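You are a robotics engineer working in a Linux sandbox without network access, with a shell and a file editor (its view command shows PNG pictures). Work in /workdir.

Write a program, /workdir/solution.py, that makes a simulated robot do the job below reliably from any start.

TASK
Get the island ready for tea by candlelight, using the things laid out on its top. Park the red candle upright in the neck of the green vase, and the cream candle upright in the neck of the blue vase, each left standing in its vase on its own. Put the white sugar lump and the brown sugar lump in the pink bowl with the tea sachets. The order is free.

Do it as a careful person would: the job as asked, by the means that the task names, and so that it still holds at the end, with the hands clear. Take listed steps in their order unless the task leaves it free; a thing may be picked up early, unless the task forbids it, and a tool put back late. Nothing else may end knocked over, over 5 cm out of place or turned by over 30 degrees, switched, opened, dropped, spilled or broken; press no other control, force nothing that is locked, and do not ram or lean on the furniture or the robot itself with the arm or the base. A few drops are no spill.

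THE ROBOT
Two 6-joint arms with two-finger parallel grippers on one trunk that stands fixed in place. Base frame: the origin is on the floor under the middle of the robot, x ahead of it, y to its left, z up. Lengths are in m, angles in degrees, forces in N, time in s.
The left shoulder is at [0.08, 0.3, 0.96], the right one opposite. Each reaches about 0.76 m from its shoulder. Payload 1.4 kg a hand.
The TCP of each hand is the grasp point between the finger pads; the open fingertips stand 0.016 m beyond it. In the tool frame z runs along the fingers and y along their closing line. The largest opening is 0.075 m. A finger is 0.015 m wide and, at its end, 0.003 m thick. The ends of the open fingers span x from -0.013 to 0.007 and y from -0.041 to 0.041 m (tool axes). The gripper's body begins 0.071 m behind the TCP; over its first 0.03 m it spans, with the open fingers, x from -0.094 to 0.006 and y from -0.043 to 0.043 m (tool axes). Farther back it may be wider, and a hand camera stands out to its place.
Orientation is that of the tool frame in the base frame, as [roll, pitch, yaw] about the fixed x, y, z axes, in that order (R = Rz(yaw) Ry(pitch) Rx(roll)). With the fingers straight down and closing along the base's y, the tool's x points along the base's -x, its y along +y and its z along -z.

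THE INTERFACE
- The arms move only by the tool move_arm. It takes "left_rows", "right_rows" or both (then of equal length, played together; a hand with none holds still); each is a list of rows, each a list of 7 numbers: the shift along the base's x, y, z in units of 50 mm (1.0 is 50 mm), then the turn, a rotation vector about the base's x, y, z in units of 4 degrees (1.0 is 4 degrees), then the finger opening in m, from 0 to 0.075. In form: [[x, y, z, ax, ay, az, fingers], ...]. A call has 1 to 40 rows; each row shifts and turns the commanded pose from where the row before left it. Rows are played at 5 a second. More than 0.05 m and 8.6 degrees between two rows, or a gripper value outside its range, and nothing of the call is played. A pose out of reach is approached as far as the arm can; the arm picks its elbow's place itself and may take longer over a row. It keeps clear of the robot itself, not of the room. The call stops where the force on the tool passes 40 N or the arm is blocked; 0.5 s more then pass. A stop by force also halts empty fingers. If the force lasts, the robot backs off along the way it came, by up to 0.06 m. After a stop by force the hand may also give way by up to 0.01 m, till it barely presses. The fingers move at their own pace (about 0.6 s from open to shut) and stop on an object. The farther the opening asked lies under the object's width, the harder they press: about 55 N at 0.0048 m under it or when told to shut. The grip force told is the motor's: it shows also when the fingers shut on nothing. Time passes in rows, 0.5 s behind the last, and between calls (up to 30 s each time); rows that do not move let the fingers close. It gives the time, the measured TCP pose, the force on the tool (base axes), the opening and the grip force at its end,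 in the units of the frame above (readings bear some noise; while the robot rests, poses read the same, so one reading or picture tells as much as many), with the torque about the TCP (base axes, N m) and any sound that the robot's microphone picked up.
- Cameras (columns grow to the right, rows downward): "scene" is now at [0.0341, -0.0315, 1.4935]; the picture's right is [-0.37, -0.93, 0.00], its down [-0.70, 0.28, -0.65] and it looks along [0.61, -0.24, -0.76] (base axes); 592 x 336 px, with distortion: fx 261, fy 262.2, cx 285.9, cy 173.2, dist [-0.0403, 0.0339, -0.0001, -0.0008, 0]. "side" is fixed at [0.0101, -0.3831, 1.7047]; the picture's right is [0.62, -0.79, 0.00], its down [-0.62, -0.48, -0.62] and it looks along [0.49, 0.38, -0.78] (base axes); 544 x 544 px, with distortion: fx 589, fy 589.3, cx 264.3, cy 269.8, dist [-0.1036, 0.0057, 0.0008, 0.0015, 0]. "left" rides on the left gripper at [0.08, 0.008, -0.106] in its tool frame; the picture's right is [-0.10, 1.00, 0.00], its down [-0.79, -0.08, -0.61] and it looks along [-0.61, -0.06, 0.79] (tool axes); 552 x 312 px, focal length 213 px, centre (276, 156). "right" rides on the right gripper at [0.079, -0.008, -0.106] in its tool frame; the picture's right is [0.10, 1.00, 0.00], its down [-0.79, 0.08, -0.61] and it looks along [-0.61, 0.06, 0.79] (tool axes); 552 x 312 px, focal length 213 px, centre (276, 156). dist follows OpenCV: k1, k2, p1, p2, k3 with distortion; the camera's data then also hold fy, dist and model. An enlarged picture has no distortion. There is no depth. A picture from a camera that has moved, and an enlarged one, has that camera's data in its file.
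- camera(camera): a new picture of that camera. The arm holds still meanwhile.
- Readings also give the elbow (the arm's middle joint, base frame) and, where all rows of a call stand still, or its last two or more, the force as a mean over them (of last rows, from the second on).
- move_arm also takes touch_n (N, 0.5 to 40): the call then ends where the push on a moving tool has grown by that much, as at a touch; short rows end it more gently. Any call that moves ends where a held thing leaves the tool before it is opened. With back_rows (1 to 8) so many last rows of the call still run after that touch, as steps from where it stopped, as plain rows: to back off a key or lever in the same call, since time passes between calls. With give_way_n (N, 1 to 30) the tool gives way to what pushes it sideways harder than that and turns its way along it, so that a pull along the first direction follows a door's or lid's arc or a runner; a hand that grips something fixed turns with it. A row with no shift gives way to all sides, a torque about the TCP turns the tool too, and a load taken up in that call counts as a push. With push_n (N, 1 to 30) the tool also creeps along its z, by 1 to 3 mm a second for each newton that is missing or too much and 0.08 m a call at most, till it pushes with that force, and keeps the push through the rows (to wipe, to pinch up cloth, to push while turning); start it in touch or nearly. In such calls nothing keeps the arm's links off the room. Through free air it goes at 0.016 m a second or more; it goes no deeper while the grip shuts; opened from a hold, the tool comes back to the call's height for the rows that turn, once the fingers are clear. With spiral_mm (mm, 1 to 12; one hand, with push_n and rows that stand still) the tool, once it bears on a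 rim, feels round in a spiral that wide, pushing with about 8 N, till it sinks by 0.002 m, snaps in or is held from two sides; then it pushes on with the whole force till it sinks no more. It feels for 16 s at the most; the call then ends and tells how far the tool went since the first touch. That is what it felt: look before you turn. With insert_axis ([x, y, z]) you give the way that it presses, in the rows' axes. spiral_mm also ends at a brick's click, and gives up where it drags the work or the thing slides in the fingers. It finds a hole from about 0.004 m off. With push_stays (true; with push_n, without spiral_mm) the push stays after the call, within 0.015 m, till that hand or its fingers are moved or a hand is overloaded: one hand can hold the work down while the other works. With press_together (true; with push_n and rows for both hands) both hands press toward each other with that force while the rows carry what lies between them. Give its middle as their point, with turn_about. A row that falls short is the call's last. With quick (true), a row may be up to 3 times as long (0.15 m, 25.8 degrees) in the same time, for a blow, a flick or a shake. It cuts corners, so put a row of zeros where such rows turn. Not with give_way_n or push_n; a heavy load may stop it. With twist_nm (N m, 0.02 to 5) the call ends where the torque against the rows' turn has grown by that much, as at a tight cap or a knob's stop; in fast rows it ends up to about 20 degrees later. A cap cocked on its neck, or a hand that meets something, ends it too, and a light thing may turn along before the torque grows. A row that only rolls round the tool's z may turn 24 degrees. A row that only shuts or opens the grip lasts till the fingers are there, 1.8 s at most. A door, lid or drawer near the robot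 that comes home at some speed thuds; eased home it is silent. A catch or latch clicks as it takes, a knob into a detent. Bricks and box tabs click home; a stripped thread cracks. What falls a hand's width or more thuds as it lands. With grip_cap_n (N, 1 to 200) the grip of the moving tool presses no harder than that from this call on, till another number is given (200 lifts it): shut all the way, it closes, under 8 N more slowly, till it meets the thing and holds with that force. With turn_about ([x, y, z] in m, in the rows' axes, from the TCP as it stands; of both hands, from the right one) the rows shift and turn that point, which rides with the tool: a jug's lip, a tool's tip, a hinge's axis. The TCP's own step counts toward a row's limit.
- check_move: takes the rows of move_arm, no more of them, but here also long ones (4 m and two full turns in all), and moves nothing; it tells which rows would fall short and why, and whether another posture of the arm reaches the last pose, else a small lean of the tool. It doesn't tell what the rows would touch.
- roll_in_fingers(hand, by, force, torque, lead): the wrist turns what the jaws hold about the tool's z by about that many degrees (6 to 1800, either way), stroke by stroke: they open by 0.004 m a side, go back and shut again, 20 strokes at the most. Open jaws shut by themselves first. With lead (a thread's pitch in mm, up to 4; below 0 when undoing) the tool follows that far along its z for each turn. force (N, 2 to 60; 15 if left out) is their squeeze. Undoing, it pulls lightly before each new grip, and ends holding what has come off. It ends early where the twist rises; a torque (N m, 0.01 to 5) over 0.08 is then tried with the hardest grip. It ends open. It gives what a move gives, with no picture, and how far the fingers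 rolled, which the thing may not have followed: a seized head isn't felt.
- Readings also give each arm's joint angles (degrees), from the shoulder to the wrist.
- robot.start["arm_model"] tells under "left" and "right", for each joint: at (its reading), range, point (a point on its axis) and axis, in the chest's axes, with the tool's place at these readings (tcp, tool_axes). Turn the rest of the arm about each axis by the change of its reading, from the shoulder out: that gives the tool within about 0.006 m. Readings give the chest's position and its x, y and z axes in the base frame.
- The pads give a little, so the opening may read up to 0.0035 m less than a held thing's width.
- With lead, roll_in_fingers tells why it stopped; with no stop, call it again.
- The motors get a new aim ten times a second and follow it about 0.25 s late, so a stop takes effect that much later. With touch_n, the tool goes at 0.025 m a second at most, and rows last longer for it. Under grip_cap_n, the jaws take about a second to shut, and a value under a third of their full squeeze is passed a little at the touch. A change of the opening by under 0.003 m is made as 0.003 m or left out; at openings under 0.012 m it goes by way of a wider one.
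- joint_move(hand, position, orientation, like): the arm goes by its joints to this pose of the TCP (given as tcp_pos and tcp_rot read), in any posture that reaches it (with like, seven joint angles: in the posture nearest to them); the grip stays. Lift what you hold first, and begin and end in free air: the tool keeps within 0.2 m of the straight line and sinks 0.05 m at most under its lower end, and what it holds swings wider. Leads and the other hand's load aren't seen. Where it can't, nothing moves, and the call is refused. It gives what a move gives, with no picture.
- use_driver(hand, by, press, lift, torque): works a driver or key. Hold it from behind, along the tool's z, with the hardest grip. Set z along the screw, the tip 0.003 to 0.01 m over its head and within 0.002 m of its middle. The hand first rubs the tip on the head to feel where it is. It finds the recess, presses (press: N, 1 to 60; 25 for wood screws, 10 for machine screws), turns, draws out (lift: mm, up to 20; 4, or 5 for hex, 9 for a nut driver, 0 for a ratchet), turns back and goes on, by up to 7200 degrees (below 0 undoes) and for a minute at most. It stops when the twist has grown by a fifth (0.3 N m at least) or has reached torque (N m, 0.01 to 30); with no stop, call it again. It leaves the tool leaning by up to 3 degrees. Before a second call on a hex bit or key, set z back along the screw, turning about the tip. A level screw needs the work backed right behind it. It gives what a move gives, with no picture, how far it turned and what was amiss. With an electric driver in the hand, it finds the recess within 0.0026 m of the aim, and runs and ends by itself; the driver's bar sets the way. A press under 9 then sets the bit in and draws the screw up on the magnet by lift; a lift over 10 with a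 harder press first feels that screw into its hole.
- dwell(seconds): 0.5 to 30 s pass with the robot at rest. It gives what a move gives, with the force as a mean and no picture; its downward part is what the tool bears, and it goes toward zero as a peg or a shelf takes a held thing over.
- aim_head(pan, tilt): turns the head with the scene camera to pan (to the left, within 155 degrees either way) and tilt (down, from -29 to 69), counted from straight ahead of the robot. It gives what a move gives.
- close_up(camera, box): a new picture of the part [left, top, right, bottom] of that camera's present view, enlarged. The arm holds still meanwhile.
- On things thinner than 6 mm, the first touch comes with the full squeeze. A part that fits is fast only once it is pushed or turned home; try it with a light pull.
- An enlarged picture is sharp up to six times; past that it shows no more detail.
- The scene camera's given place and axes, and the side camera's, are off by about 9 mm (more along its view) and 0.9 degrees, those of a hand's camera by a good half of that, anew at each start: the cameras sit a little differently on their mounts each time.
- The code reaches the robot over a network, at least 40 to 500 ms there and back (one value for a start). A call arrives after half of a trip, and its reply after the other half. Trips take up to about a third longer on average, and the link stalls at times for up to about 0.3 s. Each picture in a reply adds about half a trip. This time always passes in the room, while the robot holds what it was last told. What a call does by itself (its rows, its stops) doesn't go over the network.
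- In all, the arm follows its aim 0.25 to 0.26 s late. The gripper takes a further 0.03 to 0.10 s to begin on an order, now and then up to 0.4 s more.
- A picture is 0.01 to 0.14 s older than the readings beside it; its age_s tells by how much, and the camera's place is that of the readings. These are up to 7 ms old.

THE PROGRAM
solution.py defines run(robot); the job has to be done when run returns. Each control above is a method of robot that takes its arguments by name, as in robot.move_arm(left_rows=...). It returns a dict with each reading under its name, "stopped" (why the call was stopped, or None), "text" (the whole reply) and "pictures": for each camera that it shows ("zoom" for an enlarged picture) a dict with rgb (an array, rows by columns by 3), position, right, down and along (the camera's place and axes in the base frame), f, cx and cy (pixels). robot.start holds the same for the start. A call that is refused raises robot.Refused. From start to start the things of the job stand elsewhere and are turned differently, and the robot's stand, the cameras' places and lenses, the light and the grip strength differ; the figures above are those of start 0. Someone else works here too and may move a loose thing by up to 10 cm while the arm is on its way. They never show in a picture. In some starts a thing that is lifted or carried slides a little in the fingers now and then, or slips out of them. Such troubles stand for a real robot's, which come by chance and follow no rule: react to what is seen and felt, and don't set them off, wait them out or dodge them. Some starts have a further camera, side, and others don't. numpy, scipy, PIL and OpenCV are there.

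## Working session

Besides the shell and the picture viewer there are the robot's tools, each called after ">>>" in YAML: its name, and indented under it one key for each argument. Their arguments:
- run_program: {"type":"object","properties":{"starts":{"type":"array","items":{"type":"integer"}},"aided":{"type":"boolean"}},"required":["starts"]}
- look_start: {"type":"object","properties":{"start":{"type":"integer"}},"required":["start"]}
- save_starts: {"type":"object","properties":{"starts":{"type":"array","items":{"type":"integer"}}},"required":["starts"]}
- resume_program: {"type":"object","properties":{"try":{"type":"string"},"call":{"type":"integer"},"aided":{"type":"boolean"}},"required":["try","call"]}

Start 0 reads:
t: 0.0
left_tcp_pos: [0.3975, 0.3025, 0.8859]
left_tcp_rot: [179.9, 0.2, 180.0]
left_contact_force: [-0.9, 0.3, -0.7]
left_moment: [0.02, 0.03, -0.02]
left_gripper_width: 0.075
left_finger_force: 0.1
left_joint angles: [-0.3, 26.6, 0.0, 93.2, 60.0, 90.1, -0.3]
left_elbow: [0.1982, 0.3011, 1.1961]
right_tcp_pos: [0.2922, -0.3772, 0.8845]
right_tcp_rot: [-179.5, -0.1, 179.6]
right_contact_force: [0.6, 0.4, -0.3]
right_moment: [0.0, -0.03, -0.02]
right_gripper_width: 0.075
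right_finger_force: 0.1
right_joint angles: [-15.4, 7.4, 0.0, 119.0, 53.6, 90.5, -15.0]
right_elbow: [0.112, -0.314, 1.2219]
chest position: [0.0002, 0.0, 0.9599]
chest axes: [[1.0, 0.0, 0.0], [0.0, 1.0, 0.0], [0.0, 0.0, 1.0]]
head pan, tilt: [-21.5, 49.2]
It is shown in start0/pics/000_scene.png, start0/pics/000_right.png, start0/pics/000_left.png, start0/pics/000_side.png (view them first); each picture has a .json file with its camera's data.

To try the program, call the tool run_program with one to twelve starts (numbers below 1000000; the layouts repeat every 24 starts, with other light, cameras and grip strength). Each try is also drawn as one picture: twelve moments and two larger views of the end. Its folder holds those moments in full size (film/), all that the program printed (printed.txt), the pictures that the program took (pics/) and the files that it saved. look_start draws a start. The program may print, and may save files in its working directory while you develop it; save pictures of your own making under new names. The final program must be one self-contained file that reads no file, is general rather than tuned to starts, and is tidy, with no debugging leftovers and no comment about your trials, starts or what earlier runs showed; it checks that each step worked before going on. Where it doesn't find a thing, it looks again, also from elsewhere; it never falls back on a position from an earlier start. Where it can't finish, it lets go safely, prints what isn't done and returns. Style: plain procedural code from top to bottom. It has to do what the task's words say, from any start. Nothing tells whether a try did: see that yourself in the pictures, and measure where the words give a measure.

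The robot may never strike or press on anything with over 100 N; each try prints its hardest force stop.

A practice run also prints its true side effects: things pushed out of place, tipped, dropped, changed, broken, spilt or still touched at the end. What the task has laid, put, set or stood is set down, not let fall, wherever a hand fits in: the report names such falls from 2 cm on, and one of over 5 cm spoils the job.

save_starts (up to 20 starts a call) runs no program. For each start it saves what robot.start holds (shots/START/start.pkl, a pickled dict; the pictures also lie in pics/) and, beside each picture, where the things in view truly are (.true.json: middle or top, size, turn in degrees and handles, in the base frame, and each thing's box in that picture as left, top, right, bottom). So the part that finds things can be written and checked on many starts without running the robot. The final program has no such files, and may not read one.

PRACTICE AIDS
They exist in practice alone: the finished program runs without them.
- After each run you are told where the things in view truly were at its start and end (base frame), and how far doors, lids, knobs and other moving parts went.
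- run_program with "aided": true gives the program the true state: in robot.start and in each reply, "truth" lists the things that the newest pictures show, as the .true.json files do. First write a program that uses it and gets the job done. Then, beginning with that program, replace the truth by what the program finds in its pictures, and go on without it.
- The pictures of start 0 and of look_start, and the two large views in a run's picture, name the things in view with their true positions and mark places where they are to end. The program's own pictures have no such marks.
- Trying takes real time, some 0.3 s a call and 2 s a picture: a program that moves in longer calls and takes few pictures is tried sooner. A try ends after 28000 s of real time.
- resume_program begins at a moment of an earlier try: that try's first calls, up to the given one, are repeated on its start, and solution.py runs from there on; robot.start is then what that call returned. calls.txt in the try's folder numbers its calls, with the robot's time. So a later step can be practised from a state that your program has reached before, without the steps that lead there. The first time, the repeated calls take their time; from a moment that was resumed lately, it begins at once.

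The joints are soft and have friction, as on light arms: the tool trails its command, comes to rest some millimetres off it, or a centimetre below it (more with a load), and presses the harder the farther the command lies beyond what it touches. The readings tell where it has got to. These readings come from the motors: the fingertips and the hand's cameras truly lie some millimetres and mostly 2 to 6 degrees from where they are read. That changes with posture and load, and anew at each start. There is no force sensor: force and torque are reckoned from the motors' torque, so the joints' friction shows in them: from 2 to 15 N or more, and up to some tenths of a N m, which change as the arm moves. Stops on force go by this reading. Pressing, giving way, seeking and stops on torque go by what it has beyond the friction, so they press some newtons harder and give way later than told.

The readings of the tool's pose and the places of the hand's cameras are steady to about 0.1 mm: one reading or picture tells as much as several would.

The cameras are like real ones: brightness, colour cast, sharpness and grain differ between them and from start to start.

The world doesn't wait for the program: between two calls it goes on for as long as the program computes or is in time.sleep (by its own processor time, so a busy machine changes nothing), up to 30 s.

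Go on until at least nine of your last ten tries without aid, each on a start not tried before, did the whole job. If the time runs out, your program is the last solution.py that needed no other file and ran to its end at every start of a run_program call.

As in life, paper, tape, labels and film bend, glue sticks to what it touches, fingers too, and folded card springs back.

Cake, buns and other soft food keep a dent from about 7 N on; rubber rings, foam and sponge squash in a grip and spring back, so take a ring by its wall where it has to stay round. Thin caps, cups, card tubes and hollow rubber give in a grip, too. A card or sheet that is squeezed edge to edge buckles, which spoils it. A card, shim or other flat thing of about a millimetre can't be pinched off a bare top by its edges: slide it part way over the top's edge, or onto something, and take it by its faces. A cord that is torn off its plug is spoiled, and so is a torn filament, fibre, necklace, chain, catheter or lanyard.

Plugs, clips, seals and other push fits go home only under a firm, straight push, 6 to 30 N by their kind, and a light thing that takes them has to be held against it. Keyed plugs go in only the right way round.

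```bash
cd /workdir; ls -laR . | head -50; for f in start0/pics/*.json; do echo $f; cat $f; echo; done; nproc; free -g; python3 -V; pip list 2>/dev/null
```

```text
.:
total 16
drwxr-xr-x  4 agent agent 4096 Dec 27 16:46 .
drwxr-xr-x 22 root  root  4096 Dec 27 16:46 ..
drwxr-xr-x  2 agent agent 4096 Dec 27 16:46 pics
drwxr-xr-x  3 agent agent 4096 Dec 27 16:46 start0

./pics:
total 8
drwxr-xr-x 2 agent agent 4096 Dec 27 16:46 .
drwxr-xr-x 4 agent agent 4096 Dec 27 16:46 ..

./start0:
total 12
drwxr-xr-x 3 agent agent 4096 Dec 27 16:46 .
drwxr-xr-x 4 agent agent 4096 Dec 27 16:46 ..
drwxr-xr-x 2 agent agent 4096 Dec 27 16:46 pics

./start0/pics:
total 1256
drwxr-xr-x 2 agent agent   4096 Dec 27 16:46 .
drwxr-xr-x 3 agent agent   4096 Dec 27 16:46 ..
-rw-r--r-- 1 agent agent    199 Jan  1  1970 000_left.json
-rw-r--r-- 1 agent agent 246689 Jan  1  1970 000_left.png
-rw-r--r-- 1 agent agent    196 Jan  1  1970 000_right.json
-rw-r--r-- 1 agent agent 208690 Jan  1  1970 000_right.png
-rw-r--r-- 1 agent agent    280 Jan  1  1970 000_scene.json
-rw-r--r-- 1 agent agent 315322 Jan  1  1970 000_scene.png
-rw-r--r-- 1 agent agent    277 Jan  1  1970 000_side.json
-rw-r--r-- 1 agent agent 484697 Jan  1  1970 000_side.png
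start0/pics/000_left.json
{"position": [0.3176, 0.3098, 0.9924], "right": [0.0969, 0.9953, 0.0022], "down": [0.7846, -0.0778, 0.6151], "along": [0.6123, -0.0578, -0.7885], "f": 213.4, "cx": 276.0, "cy": 156.0, "age_s": 0.023}
start0/pics/000_right.json
{"position": [0.2136, -0.3826, 0.9916], "right": [-0.0919, 0.9957, -0.008], "down": [0.7886, 0.0778, 0.61], "along": [0.608, 0.0497, -0.7923], "f": 213.4, "cx": 276.0, "cy": 156.0, "age_s": 0.021}
start0/pics/000_scene.json
{"position": [0.0341, -0.0315, 1.4935], "right": [-0.3663, -0.9305, 0.0], "down": [-0.7045, 0.2773, -0.6533], "along": [0.6079, -0.2393, -0.7571], "f": 261.0, "cx": 285.9, "cy": 173.2, "fy": 262.2, "dist": [-0.0403, 0.0339, -0.0001, -0.0008, 0], "model": "radial", "age_s": 0.049}
start0/pics/000_side.json
{"position": [0.0101, -0.3831, 1.7047], "right": [0.6162, -0.7876, 0.0], "down": [-0.6176, -0.4832, -0.6206], "along": [0.4888, 0.3824, -0.7841], "f": 589.0, "cx": 264.3, "cy": 269.8, "fy": 589.3, "dist": [-0.1036, 0.0057, 0.0008, 0.0015, 0], "model": "radial", "age_s": 0.046}
2
               total        used        free      shared  buff/cache   available
Mem:               3           0           3           0           0           3
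Swap:              0           0           0
Python 3.13.15
```

View /workdir/start0/pics/000_scene.png

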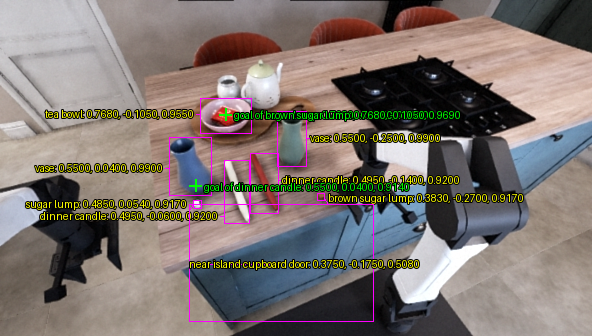

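View /workdir/start0/pics/000_side.png

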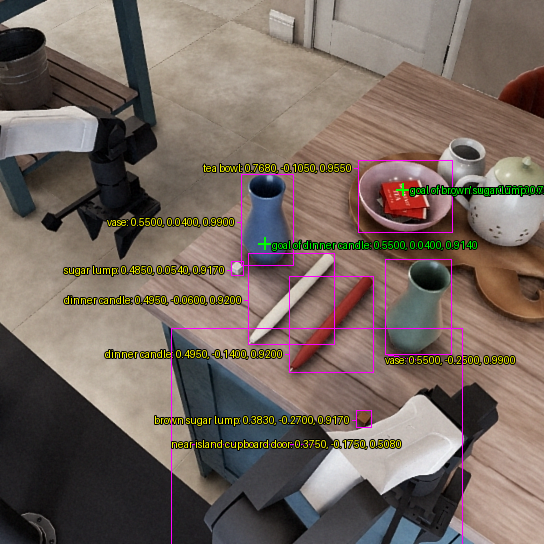

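View /workdir/start0/pics/000_left.png

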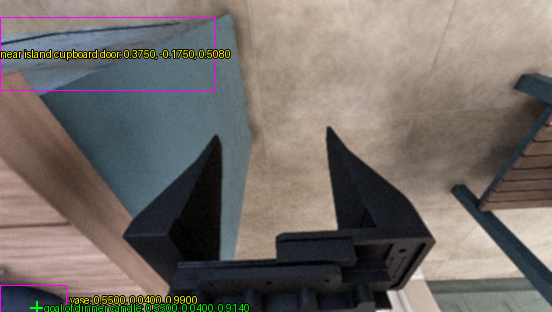

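View /workdir/start0/pics/000_right.png

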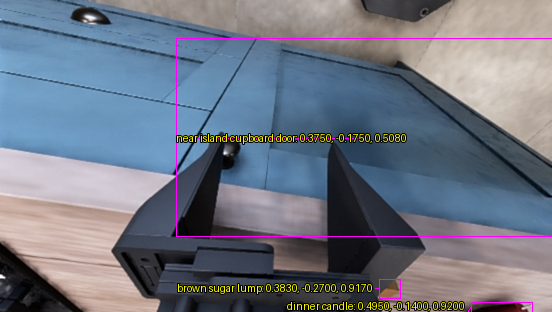

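>>> save_starts:
  starts: [0,1,2,3,4,5,6,7,8,9,10,11,12,13,14,15,16,17,18,19]

```text
shots/0: start.pkl, pics/000_scene.true.json, pics/000_right.true.json, pics/000_left.true.json, pics/000_side.true.json
shots/1: start.pkl, pics/000_scene.true.json, pics/000_right.true.json, pics/000_left.true.json, pics/000_side.true.json
shots/2: start.pkl, pics/000_scene.true.json, pics/000_right.true.json, pics/000_left.true.json, pics/000_side.true.json
shots/3: start.pkl, pics/000_scene.true.json, pics/000_right.true.json, pics/000_left.true.json, pics/000_side.true.json
shots/4: start.pkl, pics/000_scene.true.json, pics/000_right.true.json, pics/000_left.true.json, pics/000_side.true.json
shots/5: start.pkl, pics/000_scene.true.json, pics/000_right.true.json, pics/000_left.true.json, pics/000_side.true.json
shots/6: start.pkl, pics/000_scene.true.json, pics/000_right.true.json, pics/000_left.true.json, pics/000_side.true.json
shots/7: start.pkl, pics/000_scene.true.json, pics/000_right.true.json, pics/000_left.true.json, pics/000_side.true.json
shots/8: start.pkl, pics/000_scene.true.json, pics/000_right.true.json, pics/000_left.true.json, pics/000_side.true.json
shots/9: start.pkl, pics/000_scene.true.json, pics/000_right.true.json, pics/000_left.true.json, pics/000_side.true.json
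shots/10: start.pkl, pics/000_scene.true.json, pics/000_right.true.json, pics/000_left.true.json, pics/000_side.true.json
shots/11: start.pkl, pics/000_scene.true.json, pics/000_right.true.json, pics/000_left.true.json, pics/000_side.true.json
shots/12: start.pkl, pics/000_scene.true.json, pics/000_right.true.json, pics/000_left.true.json, pics/000_side.true.json
shots/13: start.pkl, pics/000_scene.true.json, pics/000_right.true.json, pics/000_left.true.json, pics/000_side.true.json
shots/14: start.pkl, pics/000_scene.true.json, pics/000_right.true.json, pics/000_left.true.json, pics/000_side.true.json
shots/15: start.pkl, pics/000_scene.true.json, pics/000_right.true.json, pics/000_left.true.json, pics/000_side.true.json
shots/16: start.pkl, pics/000_scene.true.json, pics/000_right.true.json, pics/000_left.true.json, pics/000_side.true.json
shots/17: start.pkl, pics/000_scene.true.json, pics/000_right.true.json, pics/000_left.true.json, pics/000_side.true.json
shots/18: start.pkl, pics/000_scene.true.json, pics/000_right.true.json, pics/000_left.true.json, pics/000_side.true.json
shots/19: start.pkl, pics/000_scene.true.json, pics/000_right.true.json, pics/000_left.true.json, pics/000_side.true.json
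```

>>> save_starts:
  starts: [20,21,22,23,24,25,26,27,28,29,30,31,32,33,34,35,36,37,38,39]

```text
shots/20: start.pkl, pics/000_scene.true.json, pics/000_right.true.json, pics/000_left.true.json, pics/000_side.true.json
shots/21: start.pkl, pics/000_scene.true.json, pics/000_right.true.json, pics/000_left.true.json, pics/000_side.true.json
shots/22: start.pkl, pics/000_scene.true.json, pics/000_right.true.json, pics/000_left.true.json, pics/000_side.true.json
shots/23: start.pkl, pics/000_scene.true.json, pics/000_right.true.json, pics/000_left.true.json, pics/000_side.true.json
shots/24: start.pkl, pics/000_scene.true.json, pics/000_right.true.json, pics/000_left.true.json, pics/000_side.true.json
shots/25: start.pkl, pics/000_scene.true.json, pics/000_right.true.json, pics/000_left.true.json, pics/000_side.true.json
shots/26: start.pkl, pics/000_scene.true.json, pics/000_right.true.json, pics/000_left.true.json, pics/000_side.true.json
shots/27: start.pkl, pics/000_scene.true.json, pics/000_right.true.json, pics/000_left.true.json, pics/000_side.true.json
shots/28: start.pkl, pics/000_scene.true.json, pics/000_right.true.json, pics/000_left.true.json, pics/000_side.true.json
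shots/29: start.pkl, pics/000_scene.true.json, pics/000_right.true.json, pics/000_left.true.json, pics/000_side.true.json
shots/30: start.pkl, pics/000_scene.true.json, pics/000_right.true.json, pics/000_left.true.json, pics/000_side.true.json
shots/31: start.pkl, pics/000_scene.true.json, pics/000_right.true.json, pics/000_left.true.json, pics/000_side.true.json
shots/32: start.pkl, pics/000_scene.true.json, pics/000_right.true.json, pics/000_left.true.json, pics/000_side.true.json
shots/33: start.pkl, pics/000_scene.true.json, pics/000_right.true.json, pics/000_left.true.json, pics/000_side.true.json
shots/34: start.pkl, pics/000_scene.true.json, pics/000_right.true.json, pics/000_left.true.json, pics/000_side.true.json
shots/35: start.pkl, pics/000_scene.true.json, pics/000_right.true.json, pics/000_left.true.json, pics/000_side.true.json
shots/36: start.pkl, pics/000_scene.true.json, pics/000_right.true.json, pics/000_left.true.json, pics/000_side.true.json
shots/37: start.pkl, pics/000_scene.true.json, pics/000_right.true.json, pics/000_left.true.json, pics/000_side.true.json
shots/38: start.pkl, pics/000_scene.true.json, pics/000_right.true.json, pics/000_left.true.json, pics/000_side.true.json
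shots/39: start.pkl, pics/000_scene.true.json, pics/000_right.true.json, pics/000_left.true.json, pics/000_side.true.json
```

```bash
cd /workdir; ls -R shots/0; cat shots/0/pics/000_scene.true.json; echo; python3 -c "
import pickle
s=pickle.load(open('shots/0/start.pkl','rb'))
for k,v in s.items():
    if k=='pictures':
        for c,p in v.items(): print(c,{a:(b.shape if hasattr(b,'shape') else b) for a,b in p.items()})
    else: print(k,':',v)
"; python3 -c "
import numpy, scipy, cv2, PIL; print(numpy.__version__, scipy.__version__, cv2.__version__, PIL.__version__)
import importlib
for m in ['matplotlib','sklearn','skimage','torch','numba','mujoco']:
    try: importlib.import_module(m); print(m,'ok')
    except Exception as e: print(m,'no')
"; which gcc g++ cc
```

```text
shots/0:
pics
start.pkl

shots/0/pics:
000_left.json
000_left.png
000_left.true.json
000_right.json
000_right.png
000_right.true.json
000_scene.json
000_scene.png
000_scene.true.json
000_side.json
000_side.png
000_side.true.json
{"time_s": 0.0, "things": [{"name": "dinner candle", "centre": [0.495, -0.14, 0.92], "size": [0.21, 0.02, 0.02], "yaw": -180.0, "tilt": 0, "foot_top_z": [0.91, 0.93], "box": [250, 153, 278, 213]}, {"name": "dinner candle", "centre": [0.495, -0.06, 0.92], "size": [0.21, 0.02, 0.02], "yaw": -180.0, "tilt": 0, "foot_top_z": [0.91, 0.93], "box": [224, 160, 249, 223]}, {"name": "vase", "top": [0.55, 0.04, 0.914], "size": [0.042, 0.042], "yaw": -180.0}, {"name": "sugar lump", "centre": [0.485, 0.054, 0.917], "size": [0.016, 0.016, 0.014], "yaw": 90.0, "tilt": 0, "foot_top_z": [0.91, 0.924], "box": [193, 200, 201, 208]}, {"name": "tea bowl", "centre": [0.768, -0.105, 0.955], "size": [0.168, 0.164, 0.057], "yaw": 180.0, "tilt": 0, "foot_top_z": [0.926, 0.983], "box": [200, 98, 251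, 133]}, {"name": "brown sugar lump", "centre": [0.383, -0.27, 0.917], "size": [0.016, 0.016, 0.014], "yaw": -94.0, "tilt": 0, "foot_top_z": [0.91, 0.924], "box": [317, 193, 324, 200]}, {"name": "vase", "centre": [0.55, -0.25, 0.99], "size": [0.09, 0.088, 0.161], "yaw": -180.0, "tilt": 0, "foot_top_z": [0.91, 1.071], "box": [277, 111, 306, 166]}, {"name": "vase", "centre": [0.55, 0.04, 0.99], "size": [0.09, 0.088, 0.161], "yaw": -180.0, "tilt": 0, "foot_top_z": [0.91, 1.071], "box": [169, 137, 211, 195]}, {"name": "near island cupboard door", "centre": [0.375, -0.175, 0.508], "handles": [[0.342, -0.428, 0.82]], "moves": "turns", "axis": [0.0, 0.0, -1.0], "pivot": [0.365, 0.119, 0.15], "now": 0.0, "shut_open": [0.0, 100.0], "box": [189, 204, 373, 321]}]}
stopped : None
text : t: 0.0
left_tcp_pos: [0.3975, 0.3025, 0.8859]
left_tcp_rot: [179.9, 0.2, 180.0]
left_contact_force: [-0.9, 0.3, -0.7]
left_moment: [0.02, 0.03, -0.02]
left_gripper_width: 0.075
left_finger_force: 0.1
left_joint angles: [-0.3, 26.6, 0.0, 93.2, 60.0, 90.1, -0.3]
left_elbow: [0.1982, 0.3011, 1.1961]
right_tcp_pos: [0.2922, -0.3772, 0.8845]
right_tcp_rot: [-179.5, -0.1, 179.6]
right_contact_force: [0.6, 0.4, -0.3]
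right_moment: [0.0, -0.03, -0.02]
right_gripper_width: 0.075
right_finger_force: 0.1
right_joint angles: [-15.4, 7.4, 0.0, 119.0, 53.6, 90.5, -15.0]
right_elbow: [0.112, -0.314, 1.2219]
chest position: [0.0002, 0.0, 0.9599]
chest axes: [[1.0, 0.0, 0.0], [0.0, 1.0, 0.0], [0.0, 0.0, 1.0]]
head pan, tilt: [-21.5, 49.2]
t : 0.0
left_tcp_pos : [0.3975, 0.3025, 0.8859]
left_tcp_rot : [179.9, 0.2, 180.0]
left_contact_force : [-0.9, 0.3, -0.7]
left_moment : [0.02, 0.03, -0.02]
left_gripper_width : 0.075
left_finger_force : 0.1
left_joint angles : [-0.3, 26.6, 0.0, 93.2, 60.0, 90.1, -0.3]
left_elbow : [0.1982, 0.3011, 1.1961]
right_tcp_pos : [0.2922, -0.3772, 0.8845]
right_tcp_rot : [-179.5, -0.1, 179.6]
right_contact_force : [0.6, 0.4, -0.3]
right_moment : [0.0, -0.03, -0.02]
right_gripper_width : 0.075
right_finger_force : 0.1
right_joint angles : [-15.4, 7.4, 0.0, 119.0, 53.6, 90.5, -15.0]
right_elbow : [0.112, -0.314, 1.2219]
chest position : [0.0002, 0.0, 0.9599]
chest axes : [[1.0, 0.0, 0.0], [0.0, 1.0, 0.0], [0.0, 0.0, 1.0]]
head pan, tilt : [-21.5, 49.2]
scene {'position': (3,), 'right': (3,), 'down': (3,), 'along': (3,), 'f': 261.0, 'cx': 285.9, 'cy': 173.2, 'fy': 262.2, 'dist': (5,), 'model': 'radial', 'age_s': 0.049, 'rgb': (336, 592, 3)}
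right {'position': (3,), 'right': (3,), 'down': (3,), 'along': (3,), 'f': 213.4, 'cx': 276.0, 'cy': 156.0, 'age_s': 0.021, 'rgb': (312, 552, 3)}
left {'position': (3,), 'right': (3,), 'down': (3,), 'along': (3,), 'f': 213.4, 'cx': 276.0, 'cy': 156.0, 'age_s': 0.023, 'rgb': (312, 552, 3)}
side {'position': (3,), 'right': (3,), 'down': (3,), 'along': (3,), 'f': 589.0, 'cx': 264.3, 'cy': 269.8, 'fy': 589.3, 'dist': (5,), 'model': 'radial', 'age_s': 0.046, 'rgb': (544, 544, 3)}
arm_model : {'left': {'at': [-0.32, 26.61, 0.0, 93.18, 60.01, 90.13, -0.33], 'range': [[-148.0, 173.0], [-88.0, 118.0], [0.0, 0.0], [2.0, 175.0], [-88.0, 88.0], [2.0, 178.0], [-118.0, 118.0]], 'point': [[0.06, 0.3, -0.0409], [0.08, 0.3001, 0.0], [0.08, 0.3001, 0.0], [0.1983, 0.3008, 0.236], [0.4407, 0.3021, 0.1663], [0.4804, 0.3024, 0.0925], [0.4411, 0.3022, 0.057]], 'axis': [[0.0, 0.0, -1.0], [-0.0057, 1.0, 0.0], [0.0, 0.0, 0.0], [-0.0057, 1.0, 0.0], [-0.0057, 1.0, 0.0], [1.0, 0.0057, 0.0034], [-0.0033, -0.0023, 1.0]], 'slides': [False, False, False, False, False, False, False], 'tcp': [0.3975, 0.3025, -0.0741], 'tool_axes': [[-1.0, 0.0001, -0.0033], [0.0001, 1.0, 0.0023], [0.0033, 0.0023, -1.0]]}, 'right': {'at': [-15.39, 7.39, 0.0, 119.05, 53.57, 90.47, -15.04], 'range': [[-148.0, 173.0], [-88.0, 118.0], [0.0, 0.0], [2.0, 175.0], [-88.0, 88.0], [2.0, 178.0], [-118.0, 118.0]], 'point': [[0.06, -0.3, -0.0409], [0.0793, -0.3053, 0.0], [0.0793, -0.3053, 0.0], [0.112, -0.3143, 0.2618], [0.3364, -0.3761, 0.1646], [0.3745, -0.3866, 0.0905], [0.3363, -0.3764, 0.0553]], 'axis': [[0.0, 0.0, 1.0], [0.2654, 0.9641, 0.0], [0.0, 0.0, 0.0], [0.2654, 0.9641, 0.0], [0.2654, 0.9641, 0.0], [-0.9642, 0.2654, 0.0002], [-0.0024, -0.0079, -1.0]], 'slides': [False, False, False, False, False, False, False], 'tcp': [0.292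, -0.3771, -0.0756], 'tool_axes': [[-1.0, 0.0062, 0.0023], [0.0062, 1.0, -0.0079], [-0.0024, -0.0079, -1.0]]}}
2.3.5 1.16.1 4.12.0 12.3.0
matplotlib no
sklearn no
skimage no
torch no
numba no
mujoco okwhich: no gcc in (/usr/local/sbin:/usr/local/bin:/usr/sbin:/usr/bin:/sbin:/bin)
which: no g++ in (/usr/local/sbin:/usr/local/bin:/usr/sbin:/usr/bin:/sbin:/bin)
which: no cc in (/usr/local/sbin:/usr/local/bin:/usr/sbin:/usr/bin:/sbin:/bin)
```

```bash
cd /workdir; cat > /tmp/lay.py <<'E'
import pickle,json,glob,numpy as np
for i in range(40):
    s=pickle.load(open(f'shots/{i}/start.pkl','rb'))
    th={}
    for f in sorted(glob.glob(f'shots/{i}/pics/*.true.json')):
        for t in json.load(open(f))['things']:
            if 'centre' in t: th[(t['name'],tuple(t['centre']))]=t
    print(i,list(s['pictures']),s['left_tcp_pos'],s['right_tcp_pos'],s['head pan, tilt'],s['chest position'])
    print('    ',' | '.join(f"{k[0][:8]} {k[1]} y{t.get('yaw')}" for k,t in sorted(th.items()) if 'door' not in k[0]))
E
python3 /tmp/lay.py
```

```text
0 ['scene', 'right', 'left', 'side'] [0.3975, 0.3025, 0.8859] [0.2922, -0.3772, 0.8845] [-21.5, 49.2] [0.0002, 0.0, 0.9599]
     brown su (0.383, -0.27, 0.917) y-94.0 | dinner c (0.495, -0.14, 0.92) y-180.0 | dinner c (0.495, -0.06, 0.92) y-180.0 | sugar lu (0.485, 0.054, 0.917) y90.0 | tea bowl (0.768, -0.105, 0.955) y180.0 | vase (0.55, -0.25, 0.99) y-180.0 | vase (0.55, 0.04, 0.99) y-180.0
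1 ['scene', 'right', 'left', 'side'] [0.3944, 0.2974, 0.8894] [0.2909, -0.3774, 0.8844] [-45.0, 53.5] [0.0001, 0.0001, 0.96]
     brown su (0.4, -0.568, 0.917) y147.0 | dinner c (0.495, -0.34, 0.92) y-180.0 | dinner c (0.495, -0.26, 0.92) y-180.0 | sugar lu (0.441, -0.119, 0.917) y39.0 | tea bowl (0.768, -0.305, 0.955) y180.0 | vase (0.55, -0.45, 0.99) y-180.0 | vase (0.55, -0.16, 0.99) y-180.0
2 ['scene', 'right', 'left', 'side'] [0.3057, 0.2991, 0.8857] [0.3071, -0.2998, 0.8845] [3.4, 37.8] [-0.0, 0.0, 0.9601]
     brown su (0.445, 0.104, 0.917) y78.0 | dinner c (0.545, 0.21, 0.92) y-180.0 | dinner c (0.545, 0.29, 0.92) y-180.0 | front le (0.64, -0.365, 0.941) y-180.0 | front le (0.497, -0.525, 0.928) yNone | front ri (0.497, -0.665, 0.928) yNone | left pan (0.74, -0.365, 0.942) y-90.0 | rear lef (0.497, -0.455, 0.928) yNone | rear rig (0.497, -0.595, 0.928) yNone | sugar lu (0.447, 0.34, 0.917) y157.0 | tea bowl (0.818, 0.245, 0.955) y180.0 | top isla (0.619, -0.52, 0.761) yNone | vase (0.6, 0.1, 0.99) y-180.0 | vase (0.6, 0.39, 0.99) y-180.0
3 ['scene', 'right', 'left', 'side'] [0.399, 0.301, 0.8849] [0.2908, -0.3771, 0.8843] [-6.7, 46.1] [-0.0, 0.0001, 0.9598]
     brown su (0.402, -0.196, 0.917) y-106.0 | dinner c (0.495, -0.14, 0.92) y-180.0 | dinner c (0.495, -0.06, 0.92) y-180.0 | sugar lu (0.385, 0.123, 0.917) y137.0 | tea bowl (0.768, -0.105, 0.955) y180.0 | vase (0.55, -0.25, 0.99) y-180.0 | vase (0.55, 0.04, 0.99) y-180.0
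4 ['scene', 'right', 'left', 'side'] [0.3979, 0.2979, 0.8848] [0.2928, -0.3769, 0.8845] [-21.7, 45.0] [-0.0001, -0.0001, 0.9602]
     brown su (0.414, -0.317, 0.917) y-119.0 | dinner c (0.495, -0.14, 0.92) y-180.0 | dinner c (0.495, -0.06, 0.92) y-180.0 | sugar lu (0.471, 0.001, 0.917) y-11.0 | tea bowl (0.768, -0.105, 0.955) y180.0 | vase (0.55, -0.25, 0.99) y-180.0 | vase (0.55, 0.04, 0.99) y-180.0
5 ['scene', 'right', 'left', 'side'] [0.3968, 0.3003, 0.8847] [0.2925, -0.3756, 0.8842] [5.2, 43.8] [0.0001, 0.0001, 0.96]
     brown su (0.478, -0.241, 0.917) y-127.0 | dinner c (0.495, -0.14, 0.92) y-180.0 | dinner c (0.495, -0.06, 0.92) y-180.0 | sugar lu (0.392, 0.09, 0.917) y39.0 | tea bowl (0.768, -0.105, 0.955) y180.0 | vase (0.55, -0.25, 0.99) y-180.0 | vase (0.55, 0.04, 0.99) y-180.0
6 ['scene', 'right', 'left', 'side'] [0.398, 0.301, 0.8868] [0.2938, -0.3785, 0.8854] [-29.1, 44.7] [0.0, -0.0001, 0.9599]
     brown su (0.52, -0.328, 0.917) y-44.0 | dinner c (0.495, -0.14, 0.92) y-180.0 | dinner c (0.495, -0.06, 0.92) y-180.0 | sugar lu (0.41, 0.083, 0.917) y-172.0 | tea bowl (0.768, -0.105, 0.955) y180.0 | vase (0.55, -0.25, 0.99) y-180.0 | vase (0.55, 0.04, 0.99) y-180.0
7 ['scene', 'right', 'left', 'side'] [0.3974, 0.2994, 0.8852] [0.2927, -0.3783, 0.8844] [-16.4, 39.4] [-0.0, 0.0001, 0.9599]
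     brown su (0.446, -0.308, 0.917) y-78.0 | dinner c (0.495, -0.14, 0.92) y-180.0 | dinner c (0.495, -0.06, 0.92) y-180.0 | sugar lu (0.471, 0.128, 0.917) y130.0 | tea bowl (0.768, -0.105, 0.955) y180.0 | vase (0.55, -0.25, 0.99) y-180.0 | vase (0.55, 0.04, 0.99) y-180.0
8 ['scene', 'right', 'left', 'side'] [0.397, 0.3018, 0.8854] [0.2935, -0.3779, 0.8847] [-6.3, 42.3] [-0.0, 0.0, 0.96]
     brown su (0.433, -0.265, 0.917) y-128.0 | dinner c (0.495, -0.14, 0.92) y-180.0 | dinner c (0.495, -0.06, 0.92) y-180.0 | sugar lu (0.489, 0.115, 0.917) y105.0 | tea bowl (0.768, -0.105, 0.955) y180.0 | vase (0.55, -0.25, 0.99) y-180.0 | vase (0.55, 0.04, 0.99) y-180.0
9 ['scene', 'right', 'left', 'side'] [0.3971, 0.3029, 0.8854] [0.291, -0.3777, 0.8842] [4.9, 48.1] [0.0001, 0.0001, 0.96]
     brown su (0.393, -0.105, 0.917) y-155.0 | dinner c (0.495, -0.14, 0.92) y-180.0 | dinner c (0.495, -0.06, 0.92) y-180.0 | sugar lu (0.474, 0.111, 0.917) y138.0 | tea bowl (0.768, -0.105, 0.955) y180.0 | vase (0.55, -0.25, 0.99) y-180.0 | vase (0.55, 0.04, 0.99) y-180.0
10 ['scene', 'right', 'left', 'side'] [0.3977, 0.2974, 0.8866] [0.2955, -0.3763, 0.8855] [-18.6, 47.9] [-0.0, -0.0, 0.9599]
     brown su (0.458, -0.098, 0.917) y115.0 | dinner c (0.495, -0.14, 0.92) y-180.0 | dinner c (0.495, -0.06, 0.92) y-180.0 | sugar lu (0.421, 0.055, 0.917) y-176.0 | tea bowl (0.768, -0.105, 0.955) y180.0 | vase (0.55, -0.25, 0.99) y-180.0 | vase (0.55, 0.04, 0.99) y-180.0
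11 ['scene', 'right', 'left', 'side'] [0.3975, 0.3004, 0.885] [0.2928, -0.3766, 0.8845] [-28.3, 54.2] [0.0, -0.0, 0.9601]
     brown su (0.489, -0.176, 0.917) y-110.0 | dinner c (0.495, -0.14, 0.92) y-180.0 | dinner c (0.495, -0.06, 0.92) y-180.0 | sugar lu (0.512, 0.113, 0.917) y-54.0 | tea bowl (0.768, -0.105, 0.955) y180.0 | vase (0.55, -0.25, 0.99) y-180.0 | vase (0.55, 0.04, 0.99) y-180.0
12 ['scene', 'right', 'left', 'side'] [0.3981, 0.3016, 0.8849] [0.2926, -0.3758, 0.8844] [-14.9, 47.6] [0.0, 0.0, 0.96]
     brown su (0.414, -0.266, 0.917) y97.0 | dinner c (0.495, -0.14, 0.92) y-180.0 | dinner c (0.495, -0.06, 0.92) y-180.0 | sugar lu (0.484, -0.093, 0.917) y56.0 | tea bowl (0.768, -0.105, 0.955) y180.0 | vase (0.55, -0.25, 0.99) y-180.0 | vase (0.55, 0.04, 0.99) y-180.0
13 ['scene', 'right', 'left', 'side'] [0.3072, 0.3009, 0.8847] [0.306, -0.3016, 0.8842] [21.5, 52.6] [0.0003, -0.0, 0.9601]
     brown su (0.439, -0.006, 0.917) y-126.0 | dinner c (0.545, 0.21, 0.92) y-180.0 | dinner c (0.545, 0.29, 0.92) y-180.0 | front le (0.64, -0.365, 0.941) y-180.0 | front le (0.497, -0.525, 0.928) yNone | front ri (0.497, -0.665, 0.928) yNone | rear lef (0.497, -0.455, 0.928) yNone | rear rig (0.497, -0.595, 0.928) yNone | sugar lu (0.423, 0.395, 0.917) y-159.0 | tea bowl (0.818, 0.245, 0.955) y180.0 | top isla (0.619, -0.52, 0.761) yNone | vase (0.6, 0.1, 0.99) y-180.0 | vase (0.6, 0.39, 0.99) y-180.0
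14 ['scene', 'right', 'left', 'side'] [0.3983, 0.3002, 0.8851] [0.2926, -0.3757, 0.8842] [-20.7, 48.2] [0.0, 0.0001, 0.96]
     brown su (0.396, -0.208, 0.917) y-30.0 | dinner c (0.495, -0.14, 0.92) y-180.0 | dinner c (0.495, -0.06, 0.92) y-180.0 | sugar lu (0.433, 0.102, 0.917) y-164.0 | tea bowl (0.768, -0.105, 0.955) y180.0 | vase (0.55, -0.25, 0.99) y-180.0 | vase (0.55, 0.04, 0.99) y-180.0
15 ['scene', 'right', 'left', 'side'] [0.3977, 0.3001, 0.8854] [0.2927, -0.378, 0.8844] [-18.0, 42.3] [-0.0001, 0.0001, 0.9599]
     brown su (0.407, -0.282, 0.917) y76.0 | dinner c (0.495, -0.09, 0.92) y-180.0 | dinner c (0.495, -0.01, 0.92) y-180.0 | front le (0.59, -0.665, 0.941) y-180.0 | rear lef (0.447, -0.755, 0.928) yNone | sugar lu (0.449, 0.077, 0.917) y-31.0 | tea bowl (0.768, -0.055, 0.955) y180.0 | vase (0.55, -0.2, 0.99) y-180.0 | vase (0.55, 0.09, 0.99) y-180.0
16 ['scene', 'right', 'left', 'side'] [0.3967, 0.3016, 0.8852] [0.2926, -0.3779, 0.8844] [-8.2, 42.6] [-0.0, -0.0001, 0.9601]
     brown su (0.416, -0.196, 0.917) y116.0 | dinner c (0.495, -0.14, 0.92) y-180.0 | dinner c (0.495, -0.06, 0.92) y-180.0 | sugar lu (0.466, -0.095, 0.917) y102.0 | tea bowl (0.768, -0.105, 0.955) y180.0 | vase (0.55, -0.25, 0.99) y-180.0 | vase (0.55, 0.04, 0.99) y-180.0
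17 ['scene', 'right', 'left', 'side'] [0.3978, 0.3002, 0.8855] [0.2933, -0.3763, 0.8843] [-14.3, 44.8] [0.0001, 0.0002, 0.96]
     brown su (0.459, -0.37, 0.917) y-136.0 | dinner c (0.495, -0.14, 0.92) y-180.0 | dinner c (0.495, -0.06, 0.92) y-180.0 | sugar lu (0.48, 0.101, 0.917) y-70.0 | tea bowl (0.768, -0.105, 0.955) y180.0 | vase (0.55, -0.25, 0.99) y-180.0 | vase (0.55, 0.04, 0.99) y-180.0
18 ['scene', 'right', 'left', 'side'] [0.3985, 0.2976, 0.8865] [0.2929, -0.3785, 0.8848] [-4.5, 49.8] [0.0001, -0.0001, 0.96]
     brown su (0.454, -0.187, 0.917) y107.0 | dinner c (0.495, -0.14, 0.92) y-180.0 | dinner c (0.495, -0.06, 0.92) y-180.0 | sugar lu (0.438, 0.08, 0.917) y2.0 | tea bowl (0.768, -0.105, 0.955) y180.0 | vase (0.55, -0.25, 0.99) y-180.0 | vase (0.55, 0.04, 0.99) y-180.0
19 ['scene', 'right', 'left', 'side'] [0.293, 0.3774, 0.885] [0.3963, -0.301, 0.884] [19.4, 49.0] [0.0001, -0.0, 0.9598]
     brown su (0.665, -0.112, 0.917) y-96.0 | dinner c (0.534, 0.166, 0.92) y-135.0 | dinner c (0.59, 0.11, 0.92) y-135.0 | sugar lu (0.421, 0.113, 0.917) y146.0 | tea bowl (0.759, 0.327, 0.955) y-135.0 | vase (0.502, 0.276, 0.99) y-135.0
20 ['scene', 'right', 'left', 'side'] [0.3995, 0.2997, 0.8848] [0.2931, -0.3753, 0.8844] [-24.0, 45.4] [-0.0, -0.0001, 0.9599]
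     brown su (0.529, -0.29, 0.917) y59.0 | dinner c (0.495, -0.09, 0.92) y-180.0 | dinner c (0.495, -0.01, 0.92) y-180.0 | front le (0.59, -0.665, 0.941) y-180.0 | rear lef (0.447, -0.755, 0.928) yNone | sugar lu (0.402, 0.154, 0.917) y-25.0 | tea bowl (0.768, -0.055, 0.955) y180.0 | vase (0.55, -0.2, 0.99) y-180.0 | vase (0.55, 0.09, 0.99) y-180.0
21 ['scene', 'right', 'left', 'side'] [0.2937, 0.3791, 0.8851] [0.3939, -0.3007, 0.8847] [32.4, 40.2] [0.0, -0.0001, 0.9599]
     brown su (0.599, -0.004, 0.917) y-90.0 | dinner c (0.534, 0.166, 0.92) y-135.0 | dinner c (0.59, 0.11, 0.92) y-135.0 | sugar lu (0.428, 0.207, 0.917) y-172.0 | tea bowl (0.759, 0.327, 0.955) y-135.0 | vase (0.502, 0.276, 0.99) y-135.0
22 ['scene', 'right', 'left', 'side'] [0.3976, 0.3009, 0.8851] [0.2917, -0.3776, 0.8844] [-2.0, 45.6] [0.0001, -0.0001, 0.9601]
     brown su (0.397, -0.241, 0.917) y132.0 | dinner c (0.495, -0.09, 0.92) y-180.0 | dinner c (0.495, -0.01, 0.92) y-180.0 | front le (0.59, -0.665, 0.941) y-180.0 | rear lef (0.447, -0.755, 0.928) yNone | sugar lu (0.414, 0.135, 0.917) y-63.0 | tea bowl (0.768, -0.055, 0.955) y180.0 | vase (0.55, -0.2, 0.99) y-180.0 | vase (0.55, 0.09, 0.99) y-180.0
23 ['scene', 'right', 'left', 'side'] [0.3959, 0.2976, 0.8872] [0.2928, -0.3757, 0.8843] [-3.9, 37.4] [-0.0002, -0.0001, 0.96]
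     brown su (0.479, -0.186, 0.917) y-59.0 | dinner c (0.495, -0.09, 0.92) y-180.0 | dinner c (0.495, -0.01, 0.92) y-180.0 | front le (0.59, -0.665, 0.941) y-180.0 | rear lef (0.447, -0.755, 0.928) yNone | sugar lu (0.422, 0.118, 0.917) y0.0 | tea bowl (0.768, -0.055, 0.955) y180.0 | vase (0.55, -0.2, 0.99) y-180.0 | vase (0.55, 0.09, 0.99) y-180.0
24 ['scene', 'right', 'left', 'side'] [0.3979, 0.2992, 0.8859] [0.2915, -0.3769, 0.8845] [-12.6, 46.6] [-0.0001, -0.0, 0.9601]
     brown su (0.383, -0.27, 0.917) y-94.0 | dinner c (0.495, -0.14, 0.92) y-180.0 | dinner c (0.495, -0.06, 0.92) y-180.0 | sugar lu (0.485, 0.054, 0.917) y90.0 | tea bowl (0.768, -0.105, 0.955) y180.0 | vase (0.55, -0.25, 0.99) y-180.0 | vase (0.55, 0.04, 0.99) y-180.0
25 ['scene', 'right', 'left', 'side'] [0.3939, 0.3031, 0.8882] [0.2914, -0.3776, 0.8843] [-41.2, 43.2] [0.0001, 0.0001, 0.9598]
     brown su (0.4, -0.568, 0.917) y147.0 | dinner c (0.495, -0.34, 0.92) y-180.0 | dinner c (0.495, -0.26, 0.92) y-180.0 | sugar lu (0.441, -0.119, 0.917) y39.0 | tea bowl (0.768, -0.305, 0.955) y180.0 | vase (0.55, -0.45, 0.99) y-180.0 | vase (0.55, -0.16, 0.99) y-180.0
26 ['scene', 'right', 'left', 'side'] [0.3062, 0.2985, 0.8859] [0.3068, -0.3, 0.8848] [29.1, 43.9] [0.0002, -0.0, 0.96]
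     brown su (0.445, 0.104, 0.917) y78.0 | dinner c (0.545, 0.21, 0.92) y-180.0 | dinner c (0.545, 0.29, 0.92) y-180.0 | front le (0.64, -0.365, 0.941) y-180.0 | left pan (0.74, -0.365, 0.942) y-90.0 | sugar lu (0.447, 0.34, 0.917) y157.0 | tea bowl (0.818, 0.245, 0.955) y180.0 | top isla (0.619, -0.52, 0.761) yNone | vase (0.6, 0.1, 0.99) y-180.0 | vase (0.6, 0.39, 0.99) y-180.0
27 ['scene', 'right', 'left', 'side'] [0.3993, 0.3011, 0.8857] [0.29, -0.3766, 0.8844] [-19.6, 52.9] [0.0001, 0.0002, 0.96]
     brown su (0.402, -0.196, 0.917) y-106.0 | dinner c (0.495, -0.14, 0.92) y-180.0 | dinner c (0.495, -0.06, 0.92) y-180.0 | sugar lu (0.385, 0.123, 0.917) y137.0 | tea bowl (0.768, -0.105, 0.955) y180.0 | vase (0.55, -0.25, 0.99) y-180.0 | vase (0.55, 0.04, 0.99) y-180.0
28 ['scene', 'right', 'left', 'side'] [0.398, 0.2998, 0.8844] [0.293, -0.378, 0.8843] [-0.8, 40.9] [0.0001, -0.0, 0.96]
     brown su (0.414, -0.317, 0.917) y-119.0 | dinner c (0.495, -0.14, 0.92) y-180.0 | dinner c (0.495, -0.06, 0.92) y-180.0 | sugar lu (0.471, 0.001, 0.917) y-11.0 | tea bowl (0.768, -0.105, 0.955) y180.0 | vase (0.55, -0.25, 0.99) y-180.0 | vase (0.55, 0.04, 0.99) y-180.0
29 ['scene', 'right', 'left', 'side'] [0.3969, 0.3018, 0.8852] [0.2929, -0.3761, 0.8843] [-17.2, 53.4] [0.0, -0.0, 0.96]
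     brown su (0.478, -0.241, 0.917) y-127.0 | dinner c (0.495, -0.14, 0.92) y-180.0 | dinner c (0.495, -0.06, 0.92) y-180.0 | sugar lu (0.392, 0.09, 0.917) y39.0 | tea bowl (0.768, -0.105, 0.955) y180.0 | vase (0.55, -0.25, 0.99) y-180.0 | vase (0.55, 0.04, 0.99) y-180.0
30 ['scene', 'right', 'left', 'side'] [0.3976, 0.2991, 0.8865] [0.2941, -0.3768, 0.8856] [2.7, 42.0] [0.0002, 0.0001, 0.96]
     brown su (0.52, -0.328, 0.917) y-44.0 | dinner c (0.495, -0.14, 0.92) y-180.0 | dinner c (0.495, -0.06, 0.92) y-180.0 | sugar lu (0.41, 0.083, 0.917) y-172.0 | tea bowl (0.768, -0.105, 0.955) y180.0 | vase (0.55, -0.25, 0.99) y-180.0 | vase (0.55, 0.04, 0.99) y-180.0
31 ['scene', 'right', 'left', 'side'] [0.3976, 0.2993, 0.8851] [0.2924, -0.3783, 0.8848] [-1.2, 45.7] [0.0002, -0.0001, 0.96]
     brown su (0.446, -0.308, 0.917) y-78.0 | dinner c (0.495, -0.14, 0.92) y-180.0 | dinner c (0.495, -0.06, 0.92) y-180.0 | sugar lu (0.471, 0.128, 0.917) y130.0 | tea bowl (0.768, -0.105, 0.955) y180.0 | vase (0.55, -0.25, 0.99) y-180.0 | vase (0.55, 0.04, 0.99) y-180.0
32 ['scene', 'right', 'left', 'side'] [0.3972, 0.3031, 0.8854] [0.2935, -0.3766, 0.8846] [4.6, 41.5] [0.0, 0.0001, 0.9602]
     brown su (0.433, -0.265, 0.917) y-128.0 | dinner c (0.495, -0.14, 0.92) y-180.0 | dinner c (0.495, -0.06, 0.92) y-180.0 | sugar lu (0.489, 0.115, 0.917) y105.0 | tea bowl (0.768, -0.105, 0.955) y180.0 | vase (0.55, -0.25, 0.99) y-180.0 | vase (0.55, 0.04, 0.99) y-180.0
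33 ['scene', 'right', 'left', 'side'] [0.3977, 0.3001, 0.8856] [0.2919, -0.3759, 0.8839] [-2.3, 46.3] [0.0001, 0.0, 0.9601]
     brown su (0.393, -0.105, 0.917) y-155.0 | dinner c (0.495, -0.14, 0.92) y-180.0 | dinner c (0.495, -0.06, 0.92) y-180.0 | sugar lu (0.474, 0.111, 0.917) y138.0 | tea bowl (0.768, -0.105, 0.955) y180.0 | vase (0.55, -0.25, 0.99) y-180.0 | vase (0.55, 0.04, 0.99) y-180.0
34 ['scene', 'right', 'left', 'side'] [0.3975, 0.2998, 0.8859] [0.294, -0.3787, 0.8846] [-10.2, 43.7] [-0.0001, 0.0001, 0.9601]
     brown su (0.458, -0.098, 0.917) y115.0 | dinner c (0.495, -0.14, 0.92) y-180.0 | dinner c (0.495, -0.06, 0.92) y-180.0 | sugar lu (0.421, 0.055, 0.917) y-176.0 | tea bowl (0.768, -0.105, 0.955) y180.0 | vase (0.55, -0.25, 0.99) y-180.0 | vase (0.55, 0.04, 0.99) y-180.0
35 ['scene', 'right', 'left', 'side'] [0.3974, 0.2998, 0.8848] [0.2927, -0.378, 0.8845] [-2.9, 39.4] [0.0001, 0.0, 0.9599]
     brown su (0.489, -0.176, 0.917) y-110.0 | dinner c (0.495, -0.14, 0.92) y-180.0 | dinner c (0.495, -0.06, 0.92) y-180.0 | sugar lu (0.512, 0.113, 0.917) y-54.0 | tea bowl (0.768, -0.105, 0.955) y180.0 | vase (0.55, -0.25, 0.99) y-180.0 | vase (0.55, 0.04, 0.99) y-180.0
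36 ['scene', 'right', 'left', 'side'] [0.3979, 0.3, 0.8859] [0.2927, -0.378, 0.8844] [-24.1, 41.6] [-0.0001, -0.0, 0.9601]
     brown su (0.414, -0.266, 0.917) y97.0 | dinner c (0.495, -0.14, 0.92) y-180.0 | dinner c (0.495, -0.06, 0.92) y-180.0 | sugar lu (0.484, -0.093, 0.917) y56.0 | tea bowl (0.768, -0.105, 0.955) y180.0 | vase (0.55, -0.25, 0.99) y-180.0 | vase (0.55, 0.04, 0.99) y-180.0
37 ['scene', 'right', 'left', 'side'] [0.3067, 0.298, 0.8848] [0.3059, -0.3, 0.8843] [-0.8, 43.8] [0.0, 0.0, 0.9601]
     brown su (0.439, -0.006, 0.917) y-126.0 | dinner c (0.545, 0.21, 0.92) y-180.0 | dinner c (0.545, 0.29, 0.92) y-180.0 | front le (0.64, -0.365, 0.941) y-180.0 | front le (0.497, -0.525, 0.928) yNone | front ri (0.497, -0.665, 0.928) yNone | left pan (0.74, -0.365, 0.942) y-90.0 | rear lef (0.497, -0.455, 0.928) yNone | rear rig (0.497, -0.595, 0.928) yNone | sugar lu (0.423, 0.395, 0.917) y-159.0 | tea bowl (0.818, 0.245, 0.955) y180.0 | top isla (0.619, -0.52, 0.761) yNone | vase (0.6, 0.1, 0.99) y-180.0 | vase (0.6, 0.39, 0.99) y-180.0
38 ['scene', 'right', 'left', 'side'] [0.3982, 0.2992, 0.885] [0.2927, -0.3781, 0.8842] [2.2, 48.8] [-0.0002, -0.0, 0.96]
     brown su (0.396, -0.208, 0.917) y-30.0 | dinner c (0.495, -0.14, 0.92) y-180.0 | dinner c (0.495, -0.06, 0.92) y-180.0 | sugar lu (0.433, 0.102, 0.917) y-164.0 | tea bowl (0.768, -0.105, 0.955) y180.0 | vase (0.55, -0.25, 0.99) y-180.0 | vase (0.55, 0.04, 0.99) y-180.0
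39 ['scene', 'right', 'left', 'side'] [0.3979, 0.3004, 0.8853] [0.2929, -0.3759, 0.8843] [-2.2, 49.0] [-0.0001, 0.0, 0.9599]
     brown su (0.407, -0.282, 0.917) y76.0 | dinner c (0.495, -0.09, 0.92) y-180.0 | dinner c (0.495, -0.01, 0.92) y-180.0 | front le (0.59, -0.665, 0.941) y-180.0 | sugar lu (0.449, 0.077, 0.917) y-31.0 | tea bowl (0.768, -0.055, 0.955) y180.0 | vase (0.55, -0.2, 0.99) y-180.0 | vase (0.55, 0.09, 0.99) y-180.0
```

```bash
cd /workdir; mkdir -p /tmp/v; python3 -c "
import pickle,numpy as np,cv2
for b in range(2):
    ims=[]
    for i in range(b*12,b*12+12):
        s=pickle.load(open(f'shots/{i}/start.pkl','rb'))
        im=s['pictures']['scene']['rgb'].copy()
        cv2.putText(im,str(i),(5,20),0,0.7,(255,255,0),2)
        ims.append(im)
    m=np.vstack([np.hstack(ims[r*3:r*3+3]) for r in range(4)])
    cv2.imwrite(f'/tmp/v/m{b}.png',m[...,::-1])
"
```

```text
(no output)
```

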